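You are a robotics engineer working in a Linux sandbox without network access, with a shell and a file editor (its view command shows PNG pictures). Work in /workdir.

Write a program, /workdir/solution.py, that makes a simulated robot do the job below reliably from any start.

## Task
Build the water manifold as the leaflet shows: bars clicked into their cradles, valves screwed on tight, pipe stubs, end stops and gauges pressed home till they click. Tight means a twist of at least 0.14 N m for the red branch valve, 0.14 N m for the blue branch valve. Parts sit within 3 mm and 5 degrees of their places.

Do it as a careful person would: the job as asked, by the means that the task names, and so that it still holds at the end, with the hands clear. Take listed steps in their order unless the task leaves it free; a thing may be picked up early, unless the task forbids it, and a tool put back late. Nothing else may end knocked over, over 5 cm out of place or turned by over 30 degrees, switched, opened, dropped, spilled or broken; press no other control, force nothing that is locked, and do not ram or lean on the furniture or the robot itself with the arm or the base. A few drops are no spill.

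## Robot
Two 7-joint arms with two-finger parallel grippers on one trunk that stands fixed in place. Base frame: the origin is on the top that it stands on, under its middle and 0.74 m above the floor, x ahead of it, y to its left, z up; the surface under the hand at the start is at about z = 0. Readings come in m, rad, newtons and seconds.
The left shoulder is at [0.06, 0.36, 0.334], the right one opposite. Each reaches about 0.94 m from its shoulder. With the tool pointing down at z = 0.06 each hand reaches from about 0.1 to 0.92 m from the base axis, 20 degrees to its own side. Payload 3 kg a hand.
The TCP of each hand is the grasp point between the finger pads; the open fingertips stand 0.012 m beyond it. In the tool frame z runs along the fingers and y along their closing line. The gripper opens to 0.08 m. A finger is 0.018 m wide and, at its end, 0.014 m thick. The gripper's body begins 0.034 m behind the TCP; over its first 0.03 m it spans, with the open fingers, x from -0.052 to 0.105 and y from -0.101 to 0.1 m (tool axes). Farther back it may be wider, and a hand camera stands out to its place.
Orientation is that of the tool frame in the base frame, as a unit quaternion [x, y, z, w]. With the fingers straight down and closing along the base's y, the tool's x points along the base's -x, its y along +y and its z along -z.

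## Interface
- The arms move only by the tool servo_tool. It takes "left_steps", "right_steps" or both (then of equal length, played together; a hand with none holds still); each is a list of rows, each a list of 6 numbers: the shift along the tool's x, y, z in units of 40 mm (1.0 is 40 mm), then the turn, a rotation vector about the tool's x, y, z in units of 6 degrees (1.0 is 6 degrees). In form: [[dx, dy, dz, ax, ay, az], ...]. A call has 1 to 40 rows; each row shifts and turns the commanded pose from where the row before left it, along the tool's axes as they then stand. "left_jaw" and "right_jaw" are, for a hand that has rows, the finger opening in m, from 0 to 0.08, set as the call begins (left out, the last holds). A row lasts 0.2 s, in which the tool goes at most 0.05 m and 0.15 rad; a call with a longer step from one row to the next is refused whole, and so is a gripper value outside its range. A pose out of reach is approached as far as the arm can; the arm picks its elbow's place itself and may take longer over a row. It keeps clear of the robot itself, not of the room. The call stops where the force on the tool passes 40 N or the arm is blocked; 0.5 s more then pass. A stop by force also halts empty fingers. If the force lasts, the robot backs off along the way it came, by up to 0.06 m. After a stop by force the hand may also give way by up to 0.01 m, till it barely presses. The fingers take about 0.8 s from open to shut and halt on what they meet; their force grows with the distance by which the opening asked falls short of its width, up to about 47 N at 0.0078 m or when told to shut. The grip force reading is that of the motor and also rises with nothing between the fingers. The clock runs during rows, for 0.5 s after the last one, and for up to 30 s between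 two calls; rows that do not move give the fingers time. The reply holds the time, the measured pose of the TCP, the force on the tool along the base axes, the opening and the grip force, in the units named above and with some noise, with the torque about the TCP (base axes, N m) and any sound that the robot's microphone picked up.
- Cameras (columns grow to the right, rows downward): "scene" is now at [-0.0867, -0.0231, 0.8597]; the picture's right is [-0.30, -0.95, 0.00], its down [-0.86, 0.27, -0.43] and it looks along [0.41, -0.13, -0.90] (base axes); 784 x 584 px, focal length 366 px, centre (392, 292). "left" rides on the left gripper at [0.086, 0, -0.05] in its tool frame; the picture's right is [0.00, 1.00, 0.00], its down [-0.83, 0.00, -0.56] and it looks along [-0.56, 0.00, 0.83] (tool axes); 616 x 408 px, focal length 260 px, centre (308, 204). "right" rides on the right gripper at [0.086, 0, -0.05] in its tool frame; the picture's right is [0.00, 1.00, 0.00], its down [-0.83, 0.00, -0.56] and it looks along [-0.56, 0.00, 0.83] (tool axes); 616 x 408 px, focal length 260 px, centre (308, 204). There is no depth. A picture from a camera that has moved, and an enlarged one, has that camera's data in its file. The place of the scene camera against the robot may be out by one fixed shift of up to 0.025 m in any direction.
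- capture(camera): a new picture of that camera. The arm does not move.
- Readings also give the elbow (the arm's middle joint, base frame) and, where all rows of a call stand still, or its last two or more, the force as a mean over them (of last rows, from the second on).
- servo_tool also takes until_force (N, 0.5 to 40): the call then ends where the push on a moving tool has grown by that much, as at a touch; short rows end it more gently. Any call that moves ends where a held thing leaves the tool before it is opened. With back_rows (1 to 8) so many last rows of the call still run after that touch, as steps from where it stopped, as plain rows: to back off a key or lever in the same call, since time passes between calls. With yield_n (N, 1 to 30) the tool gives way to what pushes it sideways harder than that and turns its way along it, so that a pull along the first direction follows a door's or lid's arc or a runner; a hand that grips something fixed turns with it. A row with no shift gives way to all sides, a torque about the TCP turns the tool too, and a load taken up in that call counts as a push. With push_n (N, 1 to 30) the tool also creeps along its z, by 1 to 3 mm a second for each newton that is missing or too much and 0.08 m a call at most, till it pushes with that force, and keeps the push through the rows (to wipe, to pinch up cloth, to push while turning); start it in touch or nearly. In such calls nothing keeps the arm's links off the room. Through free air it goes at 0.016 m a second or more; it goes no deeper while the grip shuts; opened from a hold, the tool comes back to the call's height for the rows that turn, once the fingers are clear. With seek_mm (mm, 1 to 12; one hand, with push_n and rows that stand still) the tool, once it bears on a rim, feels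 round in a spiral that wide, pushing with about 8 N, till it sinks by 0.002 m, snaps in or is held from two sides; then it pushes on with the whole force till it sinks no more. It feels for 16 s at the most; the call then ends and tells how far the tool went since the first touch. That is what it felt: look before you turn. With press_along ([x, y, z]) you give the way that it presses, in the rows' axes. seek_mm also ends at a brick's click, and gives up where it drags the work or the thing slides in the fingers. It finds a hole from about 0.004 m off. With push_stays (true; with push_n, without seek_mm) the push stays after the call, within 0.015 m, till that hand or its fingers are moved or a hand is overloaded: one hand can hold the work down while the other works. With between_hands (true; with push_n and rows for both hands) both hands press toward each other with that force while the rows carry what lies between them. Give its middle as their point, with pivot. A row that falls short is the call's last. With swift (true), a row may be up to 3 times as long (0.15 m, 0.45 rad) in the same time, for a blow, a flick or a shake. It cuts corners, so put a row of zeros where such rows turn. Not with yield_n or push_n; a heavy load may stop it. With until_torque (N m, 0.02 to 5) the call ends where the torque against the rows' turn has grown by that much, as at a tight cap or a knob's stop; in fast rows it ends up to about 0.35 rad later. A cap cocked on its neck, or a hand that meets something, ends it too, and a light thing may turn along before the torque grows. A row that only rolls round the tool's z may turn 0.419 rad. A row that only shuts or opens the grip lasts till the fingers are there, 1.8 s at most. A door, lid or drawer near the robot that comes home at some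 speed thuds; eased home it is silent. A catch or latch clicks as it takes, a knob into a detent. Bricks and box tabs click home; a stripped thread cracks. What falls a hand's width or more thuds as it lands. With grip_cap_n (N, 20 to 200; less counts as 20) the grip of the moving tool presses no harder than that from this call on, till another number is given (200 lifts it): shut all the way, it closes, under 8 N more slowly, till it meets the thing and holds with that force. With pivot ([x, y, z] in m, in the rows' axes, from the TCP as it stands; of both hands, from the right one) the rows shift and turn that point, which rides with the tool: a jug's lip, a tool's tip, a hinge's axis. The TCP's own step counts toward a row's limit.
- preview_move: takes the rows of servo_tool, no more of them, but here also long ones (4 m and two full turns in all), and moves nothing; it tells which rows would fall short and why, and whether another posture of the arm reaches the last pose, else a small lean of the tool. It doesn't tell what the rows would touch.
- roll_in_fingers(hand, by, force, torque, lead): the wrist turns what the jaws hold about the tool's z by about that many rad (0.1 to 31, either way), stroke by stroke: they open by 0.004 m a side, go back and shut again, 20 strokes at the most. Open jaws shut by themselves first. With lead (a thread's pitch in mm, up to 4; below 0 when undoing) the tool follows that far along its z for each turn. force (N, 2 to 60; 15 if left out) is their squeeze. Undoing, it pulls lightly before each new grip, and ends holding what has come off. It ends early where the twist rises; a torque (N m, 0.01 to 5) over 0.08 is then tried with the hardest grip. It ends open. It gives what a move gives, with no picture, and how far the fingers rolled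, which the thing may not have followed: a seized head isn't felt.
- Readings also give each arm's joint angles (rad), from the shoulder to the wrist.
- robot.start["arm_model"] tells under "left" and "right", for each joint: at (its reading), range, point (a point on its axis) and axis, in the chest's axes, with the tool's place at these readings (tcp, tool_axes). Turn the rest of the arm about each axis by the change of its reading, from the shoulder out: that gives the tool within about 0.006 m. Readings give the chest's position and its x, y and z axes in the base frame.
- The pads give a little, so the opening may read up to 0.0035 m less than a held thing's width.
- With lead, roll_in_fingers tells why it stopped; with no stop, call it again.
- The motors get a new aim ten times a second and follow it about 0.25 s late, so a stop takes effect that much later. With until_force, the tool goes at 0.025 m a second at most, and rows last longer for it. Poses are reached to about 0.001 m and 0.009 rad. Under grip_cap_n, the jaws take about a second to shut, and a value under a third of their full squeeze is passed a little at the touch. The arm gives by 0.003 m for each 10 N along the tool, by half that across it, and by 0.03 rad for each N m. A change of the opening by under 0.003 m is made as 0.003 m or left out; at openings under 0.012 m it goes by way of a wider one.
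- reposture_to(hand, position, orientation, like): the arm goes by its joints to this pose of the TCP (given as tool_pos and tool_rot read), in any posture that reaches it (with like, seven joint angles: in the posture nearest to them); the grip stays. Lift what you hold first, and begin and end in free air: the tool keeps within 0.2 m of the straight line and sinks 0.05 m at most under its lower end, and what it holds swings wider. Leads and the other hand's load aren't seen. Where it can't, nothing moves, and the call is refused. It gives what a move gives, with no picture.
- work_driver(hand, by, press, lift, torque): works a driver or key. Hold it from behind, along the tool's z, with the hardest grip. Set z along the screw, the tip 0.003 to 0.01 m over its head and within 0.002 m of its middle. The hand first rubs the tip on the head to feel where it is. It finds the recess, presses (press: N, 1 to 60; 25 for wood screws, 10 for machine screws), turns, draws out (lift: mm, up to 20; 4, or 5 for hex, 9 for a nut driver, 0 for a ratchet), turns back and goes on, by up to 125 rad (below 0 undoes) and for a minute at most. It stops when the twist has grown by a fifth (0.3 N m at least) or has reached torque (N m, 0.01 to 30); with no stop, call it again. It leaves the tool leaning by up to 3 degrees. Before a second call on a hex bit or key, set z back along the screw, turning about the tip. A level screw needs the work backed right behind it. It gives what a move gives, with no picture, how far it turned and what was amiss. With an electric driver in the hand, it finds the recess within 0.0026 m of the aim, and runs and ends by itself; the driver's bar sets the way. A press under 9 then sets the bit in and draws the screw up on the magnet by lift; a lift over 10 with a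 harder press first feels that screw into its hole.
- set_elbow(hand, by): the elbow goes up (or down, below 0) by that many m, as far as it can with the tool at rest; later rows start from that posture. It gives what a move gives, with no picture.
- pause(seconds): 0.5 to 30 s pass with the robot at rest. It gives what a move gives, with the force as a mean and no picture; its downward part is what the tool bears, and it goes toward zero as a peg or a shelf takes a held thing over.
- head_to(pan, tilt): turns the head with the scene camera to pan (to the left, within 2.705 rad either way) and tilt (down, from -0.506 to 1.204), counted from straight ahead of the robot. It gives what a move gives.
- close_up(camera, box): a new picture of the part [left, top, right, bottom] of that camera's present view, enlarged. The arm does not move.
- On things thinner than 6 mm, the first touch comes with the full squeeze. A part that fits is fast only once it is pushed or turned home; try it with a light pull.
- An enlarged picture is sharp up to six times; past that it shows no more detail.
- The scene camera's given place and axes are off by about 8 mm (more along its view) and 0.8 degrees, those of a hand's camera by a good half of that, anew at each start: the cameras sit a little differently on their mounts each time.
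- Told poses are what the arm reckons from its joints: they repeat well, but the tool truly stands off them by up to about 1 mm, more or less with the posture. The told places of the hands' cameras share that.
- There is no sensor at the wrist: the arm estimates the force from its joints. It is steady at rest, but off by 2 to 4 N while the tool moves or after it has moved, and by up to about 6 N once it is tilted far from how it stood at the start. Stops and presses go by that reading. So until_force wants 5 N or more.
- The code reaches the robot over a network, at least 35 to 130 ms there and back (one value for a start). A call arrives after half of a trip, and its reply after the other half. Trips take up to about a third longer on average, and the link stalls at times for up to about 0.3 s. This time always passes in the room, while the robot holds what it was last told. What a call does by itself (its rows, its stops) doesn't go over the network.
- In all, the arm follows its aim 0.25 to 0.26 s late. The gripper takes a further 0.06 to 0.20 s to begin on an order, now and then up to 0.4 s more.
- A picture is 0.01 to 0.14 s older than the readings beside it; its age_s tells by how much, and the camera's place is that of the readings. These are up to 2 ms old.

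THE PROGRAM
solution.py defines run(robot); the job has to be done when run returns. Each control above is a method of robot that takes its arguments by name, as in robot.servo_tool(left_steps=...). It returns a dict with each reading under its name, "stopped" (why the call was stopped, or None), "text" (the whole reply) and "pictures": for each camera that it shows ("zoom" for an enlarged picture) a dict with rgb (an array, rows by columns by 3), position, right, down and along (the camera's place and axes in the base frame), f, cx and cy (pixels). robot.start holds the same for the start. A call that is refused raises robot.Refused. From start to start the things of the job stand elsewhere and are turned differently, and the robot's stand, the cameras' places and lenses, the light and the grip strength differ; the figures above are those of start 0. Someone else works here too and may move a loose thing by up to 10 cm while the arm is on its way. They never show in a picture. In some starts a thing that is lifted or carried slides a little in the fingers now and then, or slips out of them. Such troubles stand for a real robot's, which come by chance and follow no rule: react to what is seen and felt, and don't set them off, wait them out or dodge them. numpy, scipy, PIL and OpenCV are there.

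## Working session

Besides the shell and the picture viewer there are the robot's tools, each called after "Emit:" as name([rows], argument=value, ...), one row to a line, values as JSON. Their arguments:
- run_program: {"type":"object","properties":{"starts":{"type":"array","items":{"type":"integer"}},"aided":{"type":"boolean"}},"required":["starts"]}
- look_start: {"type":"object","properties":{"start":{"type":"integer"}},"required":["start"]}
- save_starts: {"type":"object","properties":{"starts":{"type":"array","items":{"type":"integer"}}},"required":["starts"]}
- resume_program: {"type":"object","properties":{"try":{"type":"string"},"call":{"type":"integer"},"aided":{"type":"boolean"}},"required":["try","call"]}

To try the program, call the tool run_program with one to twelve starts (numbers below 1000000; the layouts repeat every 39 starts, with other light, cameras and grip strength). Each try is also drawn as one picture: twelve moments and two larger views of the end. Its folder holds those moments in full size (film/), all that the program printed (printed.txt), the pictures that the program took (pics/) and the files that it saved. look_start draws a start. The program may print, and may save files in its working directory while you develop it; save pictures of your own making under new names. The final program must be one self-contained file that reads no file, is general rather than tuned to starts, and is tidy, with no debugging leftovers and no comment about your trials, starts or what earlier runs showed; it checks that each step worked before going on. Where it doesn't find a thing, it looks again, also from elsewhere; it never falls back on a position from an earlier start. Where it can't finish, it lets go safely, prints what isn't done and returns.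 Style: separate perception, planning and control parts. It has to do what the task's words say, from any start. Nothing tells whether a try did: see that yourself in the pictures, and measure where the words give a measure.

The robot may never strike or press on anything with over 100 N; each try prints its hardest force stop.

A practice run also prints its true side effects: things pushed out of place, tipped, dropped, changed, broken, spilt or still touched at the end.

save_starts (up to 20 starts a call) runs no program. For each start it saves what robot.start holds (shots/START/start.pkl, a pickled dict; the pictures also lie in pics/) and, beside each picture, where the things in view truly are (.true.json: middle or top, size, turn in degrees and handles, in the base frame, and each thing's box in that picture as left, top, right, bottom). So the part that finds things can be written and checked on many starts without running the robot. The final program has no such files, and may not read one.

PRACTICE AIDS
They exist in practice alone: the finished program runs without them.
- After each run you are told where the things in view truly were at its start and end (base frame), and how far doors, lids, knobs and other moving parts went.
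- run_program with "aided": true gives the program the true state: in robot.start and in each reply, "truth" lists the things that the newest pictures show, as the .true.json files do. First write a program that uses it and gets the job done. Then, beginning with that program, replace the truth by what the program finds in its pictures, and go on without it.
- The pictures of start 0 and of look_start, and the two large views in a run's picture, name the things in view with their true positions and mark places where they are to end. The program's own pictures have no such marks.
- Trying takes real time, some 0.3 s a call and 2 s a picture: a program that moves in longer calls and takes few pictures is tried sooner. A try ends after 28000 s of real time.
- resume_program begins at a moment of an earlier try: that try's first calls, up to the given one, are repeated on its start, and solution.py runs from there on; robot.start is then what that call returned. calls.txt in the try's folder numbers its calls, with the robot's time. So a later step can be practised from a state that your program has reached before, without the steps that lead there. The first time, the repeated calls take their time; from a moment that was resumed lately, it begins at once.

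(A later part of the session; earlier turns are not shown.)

```bash
cd /workdir && cat dev/trace.py dev/mkt.sh dev/lim.py; cat src/00_head.py src/12_parts.py
```

```text
# ---------------- development tracing ----------------
import time,pickle,traceback,os
_L=open('log.txt','w');_J={}
def _log(*a):
    t=_J['job'].body.reading['t'] if _J else 0
    print('%6.1f #%d'%(t,_J.get('n',0)),*a,file=_L,flush=True)
def _mm(v): return np.round(np.asarray(v)*1000,1).tolist()
def _dg(v): return np.round(np.asarray(v)/DEG,1).tolist()
def _d(A,B):
    D=inverse(A)@B;return _mm(D[:3,3]),_dg(rotvec(D[:3,:3]))
def _wrap(cls,name,before=None,after=None):
    old=getattr(cls,name)
    def new(self,*a,**k):
        c=before(self,*a,**k) if before else None
        r=old(self,*a,**k)
        if after: after(self,c,r,*a,**k)
        return r
    setattr(cls,name,new)
def _wire(v,things,name):
    im=np.ascontiguousarray(v.rgb[...,::-1])
    for t in things:
        P,n,i=outline(v,t,things,count=500)
        for u in v.project(P).round().astype(int): im[u[1],u[0]]=(0,255,0)
    cv2.imwrite('o%04d_%s.jpg'%(_J['n'],name),im)
class _R:
    def __init__(s,r): s.r=r;s.start=r.start;s.Refused=r.Refused
    def __getattr__(s,n):
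        f=getattr(s.r,n)
        def g(**k):
            _J['n']=_J.get('n',0)+1
            try: r=f(**k)
            except s.r.Refused as e: _J['n']-=1;_log('REFUSED',n,str(e)[:40]);raise
            for p in (r.get('pictures') or {}).values(): p['nums']=[_J.get('p',0)];_J['p']=_J.get('p',0)+1
            if n=='roll_in_fingers' or r.get('heard') or r.get('stopped'):
                h=k.get('hand') or ('left' if 'left_steps' in k else 'right')
                st=str(r.get('stopped'));st=st.replace('the force on the tool changed by as much as was asked','touch').split(';')[0][-70:]
                _log('   ',n[:5],st,'heard',r.get('heard'),'pos',_mm(r.get(h+'_tool_pos',0)),'F',r.get(h+'_force'),'w',r.get(h+'_gripper_width'),*(('rolled',r.get('fingers rolled'),r.get('strokes'),'M',r.get(h+'_moment')) if n[0:2]=='ro' else ()))
            return r
        return g
def _scene(j): return [(t.kind,t.colour,t.pose) for t in j.scene.things]
_wrap(Pilot,'survey',None,lambda s,c,r:(_log('survey',len(s.scene.loose),'missing',dict(s.scene.missing()),'board',_mm(s.scene.board.pose[:3,3]),[_d(np.eye(4),c.mount) for c in s.cameras.values()]),pickle.dump(_scene(s),open('scene.pkl','wb'))))
_wrap(Pilot,'look_over',lambda s,p:_log('LOOK_OVER',_mm(p)))
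_wrap(Pilot,'look_everywhere',lambda s,p:_log('LOOK_EVERYWHERE',dict(s.scene.missing())))
_wrap(Planner,'next_move',lambda s,p:time.process_time(),lambda s,c,m,p:(_log('PLAN',p.part,'%.0fs'%(time.process_time()-c),*((m.hand,m.way,m.thing,_mm(m.thing.middle),'w',_mm(m.grasp.width),'lean',_dg([lean_of(m.pick.tool),lean_of(m.drop.tool)]),'to',_mm(m.drop.tool[:3,3]),'cost %.1f'%m.cost) if m else ('NONE',))),pickle.dump(_scene(s),open('scene_last.pkl','wb'))))
_fp=Body.fine_picture
def _fine(s,h): p=_fp(s,h);p['nums']=list(range(p['nums'][0],p['nums'][0]+4));return p
Body.fine_picture=_fine
def _cv(s,c,v,shot): v.spec=(shot.picture.get('nums'),s.mount,s.cast,[carry(v.told@inverse(s.on_tool),f.corners) for f in hand_shape(round(shot.opening/MM)).solids[:4]],shot.balls);v.cam=s
_wrap(Camera,'view',None,_cv)
_D=open('dump.pkl','wb')
def _dump(tag,views,things,extra): pickle.dump((tag,_J['n'],[(v.spec[0],v.cam.mount)+v.spec[2:] for v in views],[(t.kind,t.colour,t.pose) for t in things],extra),_D);_D.flush()
def _str(s,c,r,views,*a):
    new=[t for t in s.loose if t not in c[0]];_log('  STRAYS %.0fs'%(time.process_time()-c[1]),[(str(t),_mm(t.middle),t.pose[2,:3].round(2).tolist()) for t in new],'missing',dict(s.missing()))
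    if views: _wire(views[0],s.things,'stray')
_wrap(Scene,'add_strays',lambda s,v,*a:(_dump('stray',v,s.things,a),(list(s.loose),time.process_time()))[1],_str)
def _tg(s,hand,tool): _J['M']=[]
_wrap(Fitter,'tighten',_tg,lambda s,c,r,h,t:(s.body.stay(h,2),_log('  tighten',r,_J['M'],'open',s.body.reading[h+'_moment'][2])))
_wrap(Body,'moment',None,lambda s,c,r,h:_J['M'].append(round(float(r[2]),2)))
_wrap(Scene,'confirm',None,lambda s,c,r,t,v:r or (_log('  UNCONFIRMED',t,_mm(t.middle)),_wire(v[0],s.things,'unconf')))
def _upd(s,c,r,views,*a):
    new=[t for t in s.loose if t not in c];gone=[t for t in c if t not in s.loose]
    if a and views and (new or gone):
        _log('  update new',[(str(t),_mm(t.middle),round(t.axis[2],1)) for t in new],'gone',[(str(t),_mm(t.middle)) for t in gone]);_wire(views[0],s.things,'upd')
_wrap(Scene,'update',lambda s,v,*a:(_dump('update',v,s.things,a[:2]),list(s.loose))[1],_upd)
_wrap(Fitter,'approach',None,lambda s,c,r,m:_log('  approach',None if r is None else _d(m.grasp.tool,r)))
_wrap(Fitter,'take',None,lambda s,c,r,m,t:_log('  took w',s.body.width(m.hand),s.body.reading[m.hand+'_gripper_force']))
_fih=fit_in_hand
def fit_in_hand(thing,tool,w,views,others):
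    p=thing.pose;_dump('hold',views,others,(thing.kind,thing.colour,p,tool,w));r=_fih(thing,tool,w,views,others);D=inverse(tool)@thing.pose@inverse(p)@tool
    _log('  hold %.2f'%r,_mm(D[:3,3]),_dg(rotvec(D[:3,:3])));_J['views']=views;_wire(views[-1],[thing]+others,'hold');return r
def _aim(s,c,r,p):
    _J['home']=r;part=r@s.hold;_log('  aim part-nominal',_mm(part[:3,3]-p.part.pose[:3,3]),'tool',_mm(r[:3,3]))
_wrap(Fitter,'aim',None,_aim)
_wrap(Fitter,'seek',None,lambda s,c,r,h,home:_log('  SEEK left',_mm(r),_mm(s.body.tool(h)[:3,3]-home[:3,3])))
_wrap(Fitter,'press',None,lambda s,c,r,h,z,m:_log('  press',r,'F',(s.body.force(h)-z).round(0).tolist(),'zero',z.round(0).tolist()))
def _rel(s,lift):
    if s.move.way=='mount' and 'home' in _J: _log('  release at home+',_mm(s.body.tool(s.move.hand)[:3,3]-_J['home'][:3,3]),_d(_J['home'],s.body.tool(s.move.hand))[1])
_wrap(Fitter,'release',_rel)
_wrap(Fitter,'press_home',lambda s,p:_log('PRESS_HOME',p))
_wrap(Fitter,'study_valve',None,lambda s,c,r,h,v:_log('  valve %.2f'%r[0],*_d(v.pose,r[1].pose)))
_wrap(Job,'recover',lambda s,h,e:_log('SETBACK',h,e))
def run(robot):
    t0=time.time();job=_J['job']=Job(_R(robot))
    try: job.work()
    except Exception as e: _log('CRASH',traceback.format_exc());print('CRASH',repr(e))
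    job.finish();_log('END',[str(p.part) for p in job.places if not p.done],'real',round(time.time()-t0),'cpu',round(time.process_time()))
#!/bin/bash
# traced build; optional extra file
cd /workdir; cat src/*.py dev/trace.py $1 > solution.py; python3 -m pyflakes solution.py 2>/dev/null | head; python3 -c "import ast;ast.parse(open('solution.py').read())"
_ls=leaflet_steps
def leaflet_steps(b): return [p for p in _ls(b) if p.part.kind=='bar' or (p.part.colour in(BLUE,WHITE,BRASS) and p.part.pose[0,3]>b.pose[0,3] and p.part.pose[1,3]<b.pose[1,3]+.04)]
"""Builds the water manifold of the leaflet with a two-armed robot."""
import functools
import itertools
from collections import Counter
from dataclasses import dataclass, field

import cv2
import numpy as np
from scipy.spatial import ConvexHull, KDTree
from scipy.spatial.transform import Rotation

MM = 0.001
DEG = np.pi / 180
HANDS = ("left", "right")
EX, EY, EZ = np.eye(3)
ALL_ROUND = np.arange(24) * 15 * DEG


def other(hand):
    return HANDS[hand == "left"]


# ======================================================================================
# Geometry
# ======================================================================================

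def without(things, thing):
    return [t for t in things if t is not thing]


def unit(v):
    v = np.asarray(v, float)
    return v / np.maximum(np.linalg.norm(v, axis=-1, keepdims=True), 1e-12)


def wrap(angle):
    return (angle + np.pi) % (2 * np.pi) - np.pi


def rot(axis, angle):
    """Rotation matrices about one unit axis, for one angle or an array of them."""
    k = np.array([[0, -axis[2], axis[1]], [axis[2], 0, -axis[0]], [-axis[1], axis[0], 0]])
    a = np.asarray(angle, float)[..., None, None]
    return np.eye(3) + np.sin(a) * k + (1 - np.cos(a)) * (k @ k)


def frame(R=np.eye(3), p=(0, 0, 0)):
    """4 x 4 poses from rotations and positions."""
    R, p = np.asarray(R, float), np.asarray(p, float)
    T = np.zeros(np.broadcast_shapes(R.shape[:-2], p.shape[:-1]) + (4, 4))
    T[..., :3, :3], T[..., :3, 3], T[..., 3, 3] = R, p, 1
    return T


def shift(x=0.0, y=0.0, z=0.0):
    return frame(p=(x, y, z))


def spin(axis, angle, point=(0, 0, 0)):
    """Poses that turn about the line through a point."""
    R = rot(axis, angle)
    return frame(R, np.asarray(point, float) - R @ np.asarray(point, float))


def turn_onto(u, v):
    """The least turn that brings one direction onto another."""
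    return spin(unit(np.cross(u, v)), np.arccos(np.clip(unit(u) @ unit(v), -1, 1)))


def twist(v):
    """The pose of a small step: three shifts and a rotation vector."""
    return frame(Rotation.from_rotvec(v[3:]).as_matrix(), v[:3])


def inverse(T):
    Rt = np.swapaxes(T[..., :3, :3], -1, -2)
    return frame(Rt, -(Rt @ T[..., :3, 3:])[..., 0])


def carry(T, points):
    """Points (n x 3, or a single one) moved by one pose or a stack of poses."""
    points = np.asarray(points, float)
    if points.ndim == 1:
        return T[..., :3, :3] @ points + T[..., :3, 3]
    return points @ np.swapaxes(T[..., :3, :3], -1, -2) + T[..., None, :3, 3]


def rotvec(R):
    return Rotation.from_matrix(R).as_rotvec()


def gap(A, B):
    """Distance and angle between two poses."""
    return np.linalg.norm(A[:3, 3] - B[:3, 3]), np.linalg.norm(rotvec(A[:3, :3].T @ B[:3, :3]))


def between(A, B, n):
    """n poses on the straight way from A to B, the last being B."""
    s = np.arange(1, n + 1)[:, None] / n
    turn = Rotation.from_rotvec(s * rotvec(A[:3, :3].T @ B[:3, :3])).as_matrix()
    return frame(A[:3, :3] @ turn, A[:3, 3] + s * (B[:3, 3] - A[:3, 3]))


def within(points, area, margin=0.0):
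    """Whether points lie over an area, given by two corners, and this far from its edge."""
    xy = np.asarray(points)[..., :2]
    return ((xy > np.add(area[0], margin)) & (xy < np.subtract(area[1], margin))).all(-1)


def heading(v):
    return np.arctan2(v[1], v[0])


def flat(angle):
    return np.array([np.cos(angle), np.sin(angle), 0.0])


def pointing_down(yaw):
    """Tool axes with the fingers straight down; the hand camera looks toward the yaw."""
    return rot(EZ, yaw) @ np.diag([-1.0, 1.0, -1.0])


def raised(T, height):
    return shift(z=height) @ T


# ======================================================================================
# The things of the job
# ======================================================================================

ROWS = {RED: -47.3 * MM, BLUE: 47.3 * MM}  # the bars' places across the board
BOARD_TOP, CRADLE_FLOOR = 12 * MM, 20 * MM
STUD_PITCH = 80 * MM
BAR_TOP, STUD_TOP, VALVE_TOP = 28 * MM, 40 * MM, 58 * MM
RACK_HOLES, RACK_FLOOR, RACK_TOP = (-60 * MM, 0.0, 60 * MM), 5 * MM, 25 * MM
LENGTHS = {"short stub": 70 * MM, "long stub": 100 * MM}
PARTS = Counter({("end stop", BRASS): 4, ("gauge", WHITE): 2, **{
    (kind, colour): count for colour in ROWS for kind, count in
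    (("bar", 1), ("valve", 3), ("short stub", 2), ("long stub", 1))}})
ROUND = ("short stub", "long stub", "end stop", "gauge")
ON_SIDE = spin(EY, np.pi / 2)  # lays a thing's z along x


def board_shape():
    solids = [box(WOOD, (-88.3, 88.3), (-150, 150), (0, 12))]
    for (colour, x), end in itertools.product(ROWS.items(), (1, -1)):
        at = shift(x / MM)
        solids += [box(colour, (-19, 19), (end * 90.8, end * 120.4), (12, 19.5), at),
                   box(colour, (-19, 19), (end * 116, end * 120.4), (19.5, 30.3), at)]
        solids += [box(colour, (side * 14.8, side * 19), (end * 90.8, end * 116), (19.5, 35), at) for side in (1, -1)]
    return Shape(solids, 5 * MM)


def bar_shape(colour):
    ends = (-115, -50.3, -30.3, 30.3, 50.3, 115)
    solids = [box(colour if k % 2 else BRASS, ends[k:k + 2], (-14, 14), (0, 27.5)) for k in range(5)]
    return Shape(solids + [rod(BRASS, 10, 27.5, 40, 16, shift(x)) for x in (-80, 0, 80)])


def valve_shape(colour):
    """The lever stands out along x."""
    return Shape([rod(BRASS, 16.17, 0, 14, 6), rod(BRASS, 12.9, 14, 39), rod(BRASS, 12, 39, 53.3),
                  rod(colour, 12.6, 53.3, 58), rod(BRASS, 9.6, 57, 58.1),
                  rod(BRASS, 4.2, 12, 18, 8, shift(z=28) @ ON_SIDE),
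                  Solid(colour, [(x, y * (5 - cut), 28 + z * (15.3 - cut)) for x, cut in
                                 ((18, 1.2), (19.3, 0), (22.9, 0), (24.2, 1.2)) for y in (1, -1) for z in (1, -1)])])


def leaflet_shape():
    """The card, which faces -x, and the room that its easel takes."""
    card = box(WHITE, (0, 1), (-214, 214), (0, 306), shift(z=2) @ spin(EY, 30 * DEG))
    easel = Solid(ANY, [(x, y, z) for x, z in ((2, 0), (155, 265), (170, 0)) for y in (-212, 212)])
    return Shape([card, easel], 8 * MM)


def arm_foot_shape():
    """The fixed foot of an arm with the column above it, a little larger than it is."""
    plate = [(x, side * y, z) for x, y in ((78, 20), (60, 55), (10, 83), (-60, 100), (-160, 66))
             for side in (1, -1) for z in (0, 25)]
    hood = lathe(ANY, [(74, 0), (74, 60), (64, 145)], 16).corners / MM
    return Shape([Solid(ANY, np.r_[plate, hood, [(-130, 55, 115), (-130, -55, 115)]]), rod(ANY, 63, 145, 250, 16)], 7 * MM)


def mast_shape():
    """The post of the scene camera, with room for its head."""
    return Shape([rod(ANY, 54, 0, 70, 12), box(ANY, (-170, 40), (-40, 40), (70, 700)),
                  box(ANY, (-200, 40), (-130, 130), (700, 960))], 12 * MM)


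@functools.cache
def shape_of(kind, colour):
    if kind in LENGTHS:
        return Shape([rod(colour, 8, 0, LENGTHS[kind] / MM)], 3 * MM)
    return {"board": board_shape,
            "leaflet": leaflet_shape,
            "arm foot": arm_foot_shape,
            "mast": mast_shape,
            "clutter": lambda: Shape([box(ANY, (-60, 840), (-950, 950), (105, 110))], 25 * MM),
            "back of the bench": lambda: Shape([Solid(ANY, [(x, y, z) for y in (-620, 620) for x, z in
                                                            ((500, 110), (590, 275), (840, 275))])], 25 * MM),
            "bar": lambda: bar_shape(colour),
            "valve": lambda: valve_shape(colour),
            "rack": lambda: Shape([box(WOOD, (-85.3, 85.3), (-22.8, 22.8), (0, 24.5))]),
            "end stop": lambda: Shape([rod(ANY, 12.4, 0, 3.5), lathe(BRASS, [(12.3, 3.5), (12.4, 22.5), (10.2, 25)])]),
            "gauge": lambda: Shape([rod(ANY, 12.4, 0, 3.5), rod(BRASS, 12.2, 3.5, 25), rod(ANY, 20.9, 25, 39),
                                    rod(WHITE, 20.5, 39, 40)])}[kind]()


@dataclass
class Rest:
    """A way to rest on the bench, with the range of its distinct turns and a step through them."""
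    pose: np.ndarray
    turns: float
    step: float


@functools.cache
def rest_poses(kind):
    def resting(turn, turns=2 * np.pi, step=15 * DEG):
        shape = shape_of(kind, RED)
        x, y, _ = carry(turn, shape.middle)
        return Rest(shift(-x, -y, -carry(turn, shape.corners)[:, 2].min()) @ turn, turns, step)
    upright, over = np.eye(4), spin(EX, np.pi)
    if kind == "bar":
        return [resting(upright, np.pi, 4 * DEG), resting(spin(EX, np.pi / 2), step=4 * DEG)]
    if kind == "valve":
        return [resting(upright, step=30 * DEG), resting(over, step=30 * DEG)] + [
            resting(ON_SIDE @ spin(EZ, roll * DEG)) for roll in (90, -90, 150, -150)]
    if kind in LENGTHS:
        return [resting(ON_SIDE, np.pi, 8 * DEG), resting(upright, DEG)]
    if kind in ("end stop", "gauge"):
        tilt = spin(EY, -19 * DEG if kind == "gauge" else 0)
        return [resting(upright, DEG), resting(over, DEG), resting(tilt @ ON_SIDE, step=20 * DEG)]
    return [resting(upright, np.pi, 5 * DEG) if kind == "rack" else resting(upright, step=6 * DEG)]


@dataclass(eq=False)
class Thing:
    """Something in the room, with its pose in the base frame."""
    kind: str
    colour: int
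    pose: np.ndarray
    shape: Shape = None

    def __post_init__(self):
        self.shape = self.shape or shape_of(self.kind, self.colour)

    def __str__(self):
        return {RED: "red ", BLUE: "blue "}.get(self.colour, "") + self.kind

    @property
    def middle(self):
        return carry(self.pose, self.shape.middle)

    @property
    def axis(self):
        return self.pose[:3, 2]

    @property
    def points(self):
        return carry(self.pose, self.shape.points)

    @property
    def racked(self):
        return self.kind in LENGTHS and self.axis[2] > 0.9 and self.pose[2, 3] > RACK_FLOOR / 2


@functools.cache
def hand_shape(opening_mm):
    """The gripper in the tool's frame: two fingers, body, box and camera."""
    solids = []
    for side in (1, -1):
        def finger(outline):
            return Solid(ANY, [(x * half, side * (opening_mm / 2 + y), z) for half, y, z in outline for x in (1, -1)])
        solids += [finger([(9, y, z) for y in (0, 14.3) for z in (-6, 12)]),
                   finger([(9.5, 4, -6), (9.5, 15.5, -2), (10.5, 26.5, -20), (10.5, 26.5, -34), (10.5, 9, -34)])]
    return Shape(solids + [box(ANY, (-21, 21), (-104, 104), (-112, -34)), box(ANY, (-53, -21), (-17, 17), (-82, -44)),
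                           box(ANY, (21, 80), (-6, 6), (-100, -68)),
                           box(ANY, (-13, 13), (-15, 15), (-13, 13), shift(93, 0, -66) @ spin(EY, -34 * DEG))])
```

```bash
cd /workdir && cat src/40_kin.py src/42_room.py src/44_station.py
```

```text
# ======================================================================================
# Planning: the arms
# ======================================================================================

def angle_about(axis, u, v):
    """The turn about the axis that brings u to v."""
    dot = (u * v).sum(-1) - (u @ axis) * (v @ axis)
    return np.arctan2(np.cross(u, v) @ axis, dot)


def two_turns(a, b, u, v, side):
    """Angles with rot(a) rot(b) u = v for crossing axes, and whether they exist."""
    c = a @ b
    alpha = (c * (u @ b) - v @ a) / (c * c - 1)
    beta = (c * (v @ a) - u @ b) / (c * c - 1)
    rest = ((u * u).sum(-1) - alpha ** 2 - beta ** 2 - 2 * alpha * beta * c) / (1 - c * c)
    gamma = side * np.sqrt(np.maximum(rest, 0))
    z = alpha[..., None] * a + beta[..., None] * b + gamma[..., None] * np.cross(a, b)
    return angle_about(a, z, v), angle_about(b, u, z), rest > 0


# Balls that cover the right arm standing straight up: link, place from the shoulder, radius (mm).
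# The left arm is its mirror image.
ARM_BALLS = np.array([
    (0, 0, -75, 0, 60), (0, 0, -30, 0, 60), (0, 0, -30, -60, 58), (0, 0, 0, -120, 58),
    (1, 0, 30, 0, 60), (1, 0, 75, 0, 60), (1, 0, 30, 60, 58), (1, 0, 0, 120, 58), (1, 0, 0, 170, 58),
    (2, 0, 0, 220, 60), (2, 35, 25, 272, 60), (2, 82, 60, 316, 56), (2, 82, 20, 316, 56),
    (3, 82, -20, 316, 56), (3, 82, -60, 316, 56), (3, 35, -25, 360, 60), (3, 0, 0, 385, 62), (3, 0, 0, 430, 60),
    (4, 0, 0, 475, 60), (4, 0, 45, 520, 52), (4, 0, 80, 570, 40), (4, 0, 90, 615, 40), (4, 0, 90, 655, 42),
    (4, 0, 85, 700, 54), (4, 0, 45, 700, 54),
    (5, 0, -8, 700, 56), (5, 45, 0, 705, 56), (5, 88, 0, 735, 52), (5, 88, 0, 690, 50)])
# Balls in the tool's frame: the last link, then the hand, which only the other arm takes for balls.
WRIST_BALLS = np.array([(0, 0, -160, 48), (0, 0, -130, 48), (0, -68, -126, 27), (0, 72, -118, 14)])
HAND_BALLS = np.array([(0, y, -70, 50) for y in (-70, 0, 70)] + [(85, 0, -70, 32), (0, 35, -10, 32), (0, -35, -10, 32)])
UPRIGHT = np.array([0, 0, 0, 0, 0, np.pi, 0])
PARKED = np.array([-0.9, -0.9, 0.0, 2.5, 0.0, 1.5, 0.0])


class Arm:
    """Kinematics of one arm, from the model that the robot gives."""

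    def __init__(self, start, hand):
        model = start["arm_model"][hand]
        chest = frame(np.array(start["chest axes"]).T, start["chest position"])
        self.hand, self.side = hand, 1 if hand == "left" else -1
        self.rest = np.array(model["at"])
        self.low, self.high = np.array(model["range"]).T
        self.points = carry(chest, model["point"])
        self.axes = unit(np.array(model["axis"]) @ chest[:3, :3].T)
        axes = Rotation.from_matrix(np.array(model["tool_axes"]).T).as_matrix()
        self.tool = chest @ frame(axes, model["tcp"])
        self.shoulder = self.points[0]
        self.foot = self.shoulder * (1, 1, 0)
        upright, on_tool = self.links(UPRIGHT), np.concatenate([WRIST_BALLS, HAND_BALLS]) * MM
        mirror = (1, -self.side, 1)
        self.ball_links = np.r_[ARM_BALLS[:, 0], np.full(len(on_tool), 6)]
        self.ball_radii = np.r_[ARM_BALLS[:, 4] * MM, on_tool[:, 3]]
        places = self.shoulder + ARM_BALLS[:, 1:4] * mirror * MM
        self.ball_places = np.r_[[carry(inverse(upright[link]), p) for link, p in zip(ARM_BALLS[:, 0], places)],
                                 carry(self.tool, on_tool[:, :3] * mirror)]

    def links(self, q):
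        """How each of the seven links stands moved from the model's posture."""
        q = np.asarray(q, float)
        T, out = np.eye(4), []
        for i in range(7):
            T = T @ spin(self.axes[i], q[..., i] - self.rest[i], self.points[i])
            out.append(T)
        return out

    def tool_pose(self, q):
        return self.links(q)[-1] @ self.tool

    def balls(self, q):
        """Middles and radii of the balls that cover the arm."""
        middles = [carry(T, self.ball_places[self.ball_links == k]) for k, T in enumerate(self.links(q))]
        middles = np.concatenate(middles, -2)
        return np.concatenate([middles, np.broadcast_to(self.ball_radii[:, None], middles[..., :1].shape)], -1)

    def follow(self, q, poses):
        """Postures near a stack of given ones for nearby tool poses, and whether they reach them."""
        for _ in range(4):
            links = self.links(q)
            tool = links[-1] @ self.tool
            miss = np.c_[poses[:, :3, 3] - tool[:, :3, 3],
                         0.3 * rotvec(poses[:, :3, :3] @ np.swapaxes(tool[:, :3, :3], 1, 2))]
            axes = np.stack([T[:, :3, :3] @ a for T, a in zip(links, self.axes)], 1)
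            points = np.stack([carry(T, p) for T, p in zip(links, self.points)], 1)
            Jt = np.concatenate([np.cross(axes, tool[:, None, :3, 3] - points), 0.3 * axes], -1)
            free = np.clip(np.minimum(q - self.low, self.high - q) / 0.15, 0.02, 1)[..., None] * Jt
            step = (free @ np.linalg.solve(np.swapaxes(Jt, 1, 2) @ free + 1e-5 * np.eye(6), miss[..., None]))[..., 0]
            q = np.clip(q + step.clip(-0.3, 0.3), self.low, self.high)
        return q, np.linalg.norm(miss, axis=1) < 0.5 * MM

    def postures(self, poses, last_joint=None):
        """All postures for a stack of tool poses, the last joint sampled: (pose index, q)."""
        a, p = self.axes, self.points
        shoulder, wrist = p[0], p[4]
        if last_joint is None:
            last_joint = np.linspace(self.low[6] + 0.05, self.high[6] - 0.05, 48)
        t7 = np.broadcast_to(last_joint - self.rest[6], (len(poses), np.shape(last_joint)[-1]))
        G = (poses @ inverse(self.tool))[:, None] @ spin(a[6], -t7, p[6])
        index = np.repeat(np.arange(len(poses)), t7.shape[1])
        G, t7 = G.reshape(-1, 4, 4), t7.ravel()
        u, v = wrist - p[3], shoulder - p[3]
        ru, rv = np.linalg.norm(np.cross(u, a[3])), np.linalg.norm(np.cross(v, a[3]))
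        span = ((carry(G, wrist) - shoulder) ** 2).sum(-1) - ((u - v) @ a[3]) ** 2
        cosine = (ru ** 2 + rv ** 2 - span) / (2 * ru * rv)
        t4 = angle_about(a[3], u, v) - np.arccos(np.clip(cosine, -1, 1))
        t4 = self.within_range(t4, 3)
        keep = (np.abs(cosine) < 1) & (t4 + self.rest[3] < self.high[3])
        index, G, t4, t7 = index[keep], G[keep], t4[keep], t7[keep]
        seen_from_forearm = carry(spin(a[3], -t4, p[3]), shoulder) - wrist
        seen_from_hand = carry(inverse(G), shoulder) - wrist
        found = []
        for wrist_side in (1, -1):
            t5, t6, real = two_turns(a[4], a[5], seen_from_hand, seen_from_forearm, wrist_side)
            R = G[:, :3, :3] @ rot(a[5], -t6) @ rot(a[4], -t5) @ rot(a[3], -t4)
            for shoulder_side in (1, -1):
                t1, t2, _ = two_turns(a[0], a[1], a[2], R @ a[2], shoulder_side)
                t3 = angle_about(a[2], a[3], rot(a[1], -t2) @ rot(a[0], -t1) @ R @ a[3])
                t = self.within_range(np.stack([t1, t2, t3, t4, t5, t6, t7], -1), slice(None))
                ok = real & (t + self.rest < self.high).all(-1)
                found.append((index[ok], t[ok] + self.rest))
        return np.concatenate([f[0] for f in found]), np.concatenate([f[1] for f in found])

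    def within_range(self, turn, joint):
        floor = self.low[joint] - self.rest[joint]
        return (turn - floor) % (2 * np.pi) + floor

    def margin(self, q):
        return np.minimum(q - self.low, self.high - q).min(-1)

    def strain(self, q):
        """How awkward postures are: near joint ends, stretched, or with the elbow swung round."""
        room = np.minimum(q - self.low, self.high - q)
        near_ends = (np.maximum(1 - room / (0.4, 0.3, 0.4, 0.2, 0.4, 0.3, 0.5), 0) ** 2).sum(-1)
        stretched = np.maximum(1 - q[..., 3], 0) ** 2
        return 3 * near_ends + 8 * stretched + 0.35 * q[..., 2] ** 2 + 0.25 * q[..., 4] ** 2


# ======================================================================================
# Planning: free ways for an arm
# ======================================================================================

AMPLE = 30 * MM  # more clearance than this is not worked out
LINK_MARGIN = 12 * MM  # the links keep this much farther off than the hand


@dataclass
class Load:
    """What a hand is like on a way: its opening, and the thing in it with its pose in the tool's frame."""
    opening: float
    thing: Thing = None
    hold: np.ndarray = None

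    def shape(self):
        return hand_shape(round(self.opening / MM))

    def points(self):
        points = self.thing.shape.points
        return carry(self.hold, points[::1 + len(points) // 300])


class Room:
    """What one arm has to keep clear of."""

    def __init__(self, arm, things, other_balls, bench):
        self.arm, self.other_balls, self.bench = arm, other_balls, bench
        self.points = np.concatenate([t.points for t in things])
        self.tree = KDTree(self.points)

    def hand_clearance(self, tools, load):
        """Room between the hand and the things, and between the hand and the bench, for each pose."""
        corners = carry(tools, load.shape.corners)
        low, high = corners.min(1) - AMPLE, corners.max(1) + AMPLE
        points = self.points[((self.points > low.min(0)) & (self.points < high.max(0))).all(1)]
        free = np.full(len(tools), AMPLE)
        for k, T in enumerate(tools):
            near = points[((points > low[k]) & (points < high[k])).all(1)]
            near = (near - T[:3, 3]) @ T[:3, :3]
            near = near[(np.abs(near - load.shape.middle) < np.ptp(load.shape.corners, axis=0) / 2 + AMPLE).all(1)]
            if len(near):
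                free[k] = min(AMPLE, load.shape.distance(near).min())
        return free, corners[..., 2].min(1)

    def nearest(self, points, limit=AMPLE):
        return np.minimum(self.tree.query(points, distance_upper_bound=limit)[0], limit)

    def link_clearance(self, q, load):
        """Room round the links, and between the hand and the robot, less the links' margin."""
        balls, tools = self.arm.balls(q), self.arm.tool_pose(q)
        links = balls[:, :-len(HAND_BALLS)]
        far = links[:, self.arm.ball_links[:links.shape[1]] >= 2]
        free = (self.nearest(far[..., :3], 0.11) - far[..., 3]).min(1)
        (_, y0), (x1, y1) = self.bench
        outer = balls[:, self.arm.ball_links >= 2]
        x, y, z, r = np.moveaxis(outer, -1, 0)
        beside = np.maximum(np.minimum(y1 + 0.1 - y, y - y0 + 0.1), np.minimum(z - 0.35, y - y0 + 0.33))
        free = np.minimum.reduce([free, (np.minimum(x1 + 0.02 - x, beside) - r).min(1), (far[..., 2] - far[..., 3]).min(1)])
        trunk = balls[:, self.arm.ball_links <= 1]
        wrist = links[:, len(ARM_BALLS) - 6:]
        other = np.broadcast_to(self.other_balls, (len(q),) + self.other_balls.shape)
        for ours, theirs in ((wrist, trunk), (links, other)):
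            apart = np.linalg.norm(ours[:, :, None, :3] - theirs[:, None, :, :3], axis=-1)
            free = np.minimum(free, (apart - ours[:, :, None, 3] - theirs[:, None, :, 3]).min((1, 2)))
        rest = np.concatenate([trunk, other], 1)
        middles = (rest[..., :3] - tools[:, None, :3, 3]) @ tools[:, :3, :3]
        apart = load.shape.distance(middles.reshape(-1, 3)).reshape(len(q), -1) - 0.85 * rest[..., 3]
        if load.thing:
            held = load.thing.shape.distance(carry(inverse(load.hold), middles.reshape(-1, 3)))
            apart = np.minimum(apart, held.reshape(len(q), -1) - rest[..., 3])
        return np.minimum(free, apart.min(1)) - LINK_MARGIN

    def clearance(self, q, load):
        tools = self.arm.tool_pose(q)
        free = [*self.hand_clearance(tools, load), self.link_clearance(q, load)]
        if load.thing:
            points = carry(tools, load.points)
            free += [self.nearest(points).min(1) - 2 * MM, points[..., 2].min(1)]
        return np.minimum.reduce(free)


class Router:
    """Finds a way in joint space that keeps well clear, save near its two ends."""
    WANTED = 24 * MM

    def __init__(self, room, load, start, goal):
        self.room, self.arm, self.load, self.start, self.goal = room, room.arm, load, start, goal
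        ends = np.array([start, goal])
        self.end_tools = self.arm.tool_pose(ends)
        self.end_free = room.clearance(ends, load) - 2 * MM
        self.most_tilt = max(np.arccos(-self.end_tools[:, 2, 2].clip(-1, 1)).max() + 0.3, 1.2)
        self.known = {}

    def steps(self, a, b):
        n = int(np.abs(b - a) @ (0.7, 0.7, 0.5, 0.5, 0.25, 0.25, 0.13) / 0.016) + 2
        return a + np.linspace(0, 1, n)[:, None] * (b - a)

    def free(self, a, b):
        key = a.tobytes() + b.tobytes()
            q = self.steps(a, b)
            self.known[key] = self.all_free(q[len(q) // 2 % 5::5]) and self.all_free(q)

    def all_free(self, q):
        tools = self.arm.tool_pose(q)
        from_ends = np.linalg.norm(tools[:, None, :3, 3] - self.end_tools[:, :3, 3], axis=-1)
        wanted = np.minimum((self.end_free + 0.15 * np.maximum(from_ends - 0.05, 0)).min(1), self.WANTED)
        if self.load.thing:
            over_bench = within(tools[:, :3, 3], self.room.bench)
            if not over_bench.all() or np.arccos(-tools[:, 2, 2].clip(-1, 1)).max() > self.most_tilt:
                return False
        return bool((self.room.clearance(q, self.load) >= wanted).all())

    def ladder(self, q):
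        """A posture, and the same with the tool raised ever higher."""
        rungs, tool = [q], self.arm.tool_pose(q)
        for height in (0.04, 0.08, 0.13, 0.19, 0.26):
            rungs.append(self.arm.follow(rungs[-1][None], raised(tool, height)[None])[0][0])
            if not self.free(rungs[-2], rungs[-1]):
                return rungs[:-1]
        return rungs

    def route(self):
        """Postures from the start to the goal, or None."""
        if self.free(self.start, self.goal):
            return [self.start, self.goal]
        up, down = self.ladder(self.start), self.ladder(self.goal)
        pairs = sorted(itertools.product(range(len(up)), range(len(down))), key=lambda p: sum(p) + max(p))
        for i, j in pairs:
            if self.free(up[i], down[j]):
                return self.shorten(up[:i + 1] + down[j::-1])
        for i, j in pairs[::3]:
            middle = (up[i] + down[j]) / 2
            for q2, q4 in ((0.0, 2.3), (-0.4, 2.3), (-0.6, 2.0)):
                via = np.array([middle[0], q2, 0, q4, 0, np.pi - q4 - q2, middle[6]])
                if self.free(up[i], via) and self.free(via, down[j]):
                    return self.shorten(up[:i + 1] + [via] + down[j::-1])
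        return self.grow(up, down)

    def grow(self, up, down):
        """Grows a random tree from each end till the two meet."""
        random = np.random.default_rng(0)
        trees = [[ladder[:k + 1] for k in range(len(ladder))] for ladder in (up, down)]
        for k in range(500):
            ours, theirs = trees[k % 2], trees[1 - k % 2]
            share = random.random(7)
            aim = share * self.start + (1 - share) * self.goal + random.normal(0, 0.6, 7)
            aim = aim.clip(self.arm.low + 0.05, self.arm.high - 0.05)
            path = min(ours, key=lambda p: np.linalg.norm(p[-1] - aim))
            q = path[-1] + (aim - path[-1]) * min(1, random.uniform(0.2, 1) / np.linalg.norm(aim - path[-1]))
            if self.free(path[-1], q):
                ours.append(path + [q])
                other = min(theirs, key=lambda p: np.linalg.norm(p[-1] - q))
                if self.free(q, other[-1]):
                    whole = ours[-1] + other[::-1]
                    return self.shorten(whole[::-1] if k % 2 else whole)
        return None

    def shorten(self, path):
        short, k = [path[0]], 0
        while k < len(path) - 1:
            k = next(j for j in range(len(path) - 1, k, -1) if j == k + 1 or self.free(path[k], path[j]))
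            short.append(path[k])
        return short


# ======================================================================================
# Planning: where a hand can work
# ======================================================================================

@dataclass
class Station:
    """A tool pose to work at, with the posture from which the hand comes straight down to it."""
    hand: str
    tool: np.ndarray
    lift: float
    posture: np.ndarray
    cost: float

    @property
    def hover(self):
        return raised(self.tool, self.lift)


def crowding(room, tools, load, lift, least=2 * MM):
    """What it costs to bring the hand down to these poses past the things; inf where it can't."""
    cost = np.zeros(len(tools))
    for height in np.r_[0, np.arange(0.02, lift + 0.019, 0.02)]:
        ok = np.flatnonzero(np.isfinite(cost))
        if len(ok):
            free, over_bench = room.hand_clearance(raised(tools[ok], height), load)
            tight = np.where((free > least) & (over_bench > 1.2 * MM), 5 * np.exp(-(free - 2 * MM) / (4 * MM)), np.inf)
            cost[ok] = np.maximum(cost[ok], tight)
    return cost


def stations(room, tools, load, lift, now):
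    """The best station for each tool pose, or None; `now` is the arm's present posture."""
    arm, best = room.arm, [None] * len(tools)
    costs = crowding(room, tools, load, lift)
    usable = np.flatnonzero(np.isfinite(costs))
    if not len(usable):
        return best
    index, q = arm.postures(tools[usable])
    keep = arm.margin(q) > 0.03
    index, q = usable[index[keep]], q[keep]
    travel = 0.03 * ((q - now) ** 2 @ (2, 2, 2, 1, 1, 1, 0.3))
    order = np.lexsort((arm.strain(q) + travel, index))
    index, q, travel = index[order], q[order], travel[order]
    rank = np.arange(len(index)) - np.searchsorted(index, index)
    for first, last in ((0, 2), (2, 8), (8, 32)):
        chosen = np.flatnonzero((rank >= first) & (rank < last) & np.array([b is None for b in best])[index])
        posture, worst = q[chosen], np.zeros(len(chosen))
        for height in np.linspace(0, lift, int(lift / 0.03) + 2):
            if not len(chosen):
                break
            posture, reached = arm.follow(posture, raised(tools[index[chosen]], height))
            free = room.link_clearance(posture, load)
            worst = np.maximum(worst, arm.strain(posture) + 3 * np.exp(-np.maximum(free, 0) / (10 * MM)))
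            ok = reached & (arm.margin(posture) > 0.02) & (free > 0)
            chosen, posture, worst = chosen[ok], posture[ok], worst[ok]
        for k, p, cost in zip(index[chosen], posture, worst + travel[chosen] + costs[index[chosen]]):
            if best[k] is None or cost < best[k].cost:
                best[k] = Station(arm.hand, tools[k], lift, p, cost)
    return best


def cheapest(options):
    return min((o for o in options if o is not None), key=lambda o: o.cost, default=None)
```

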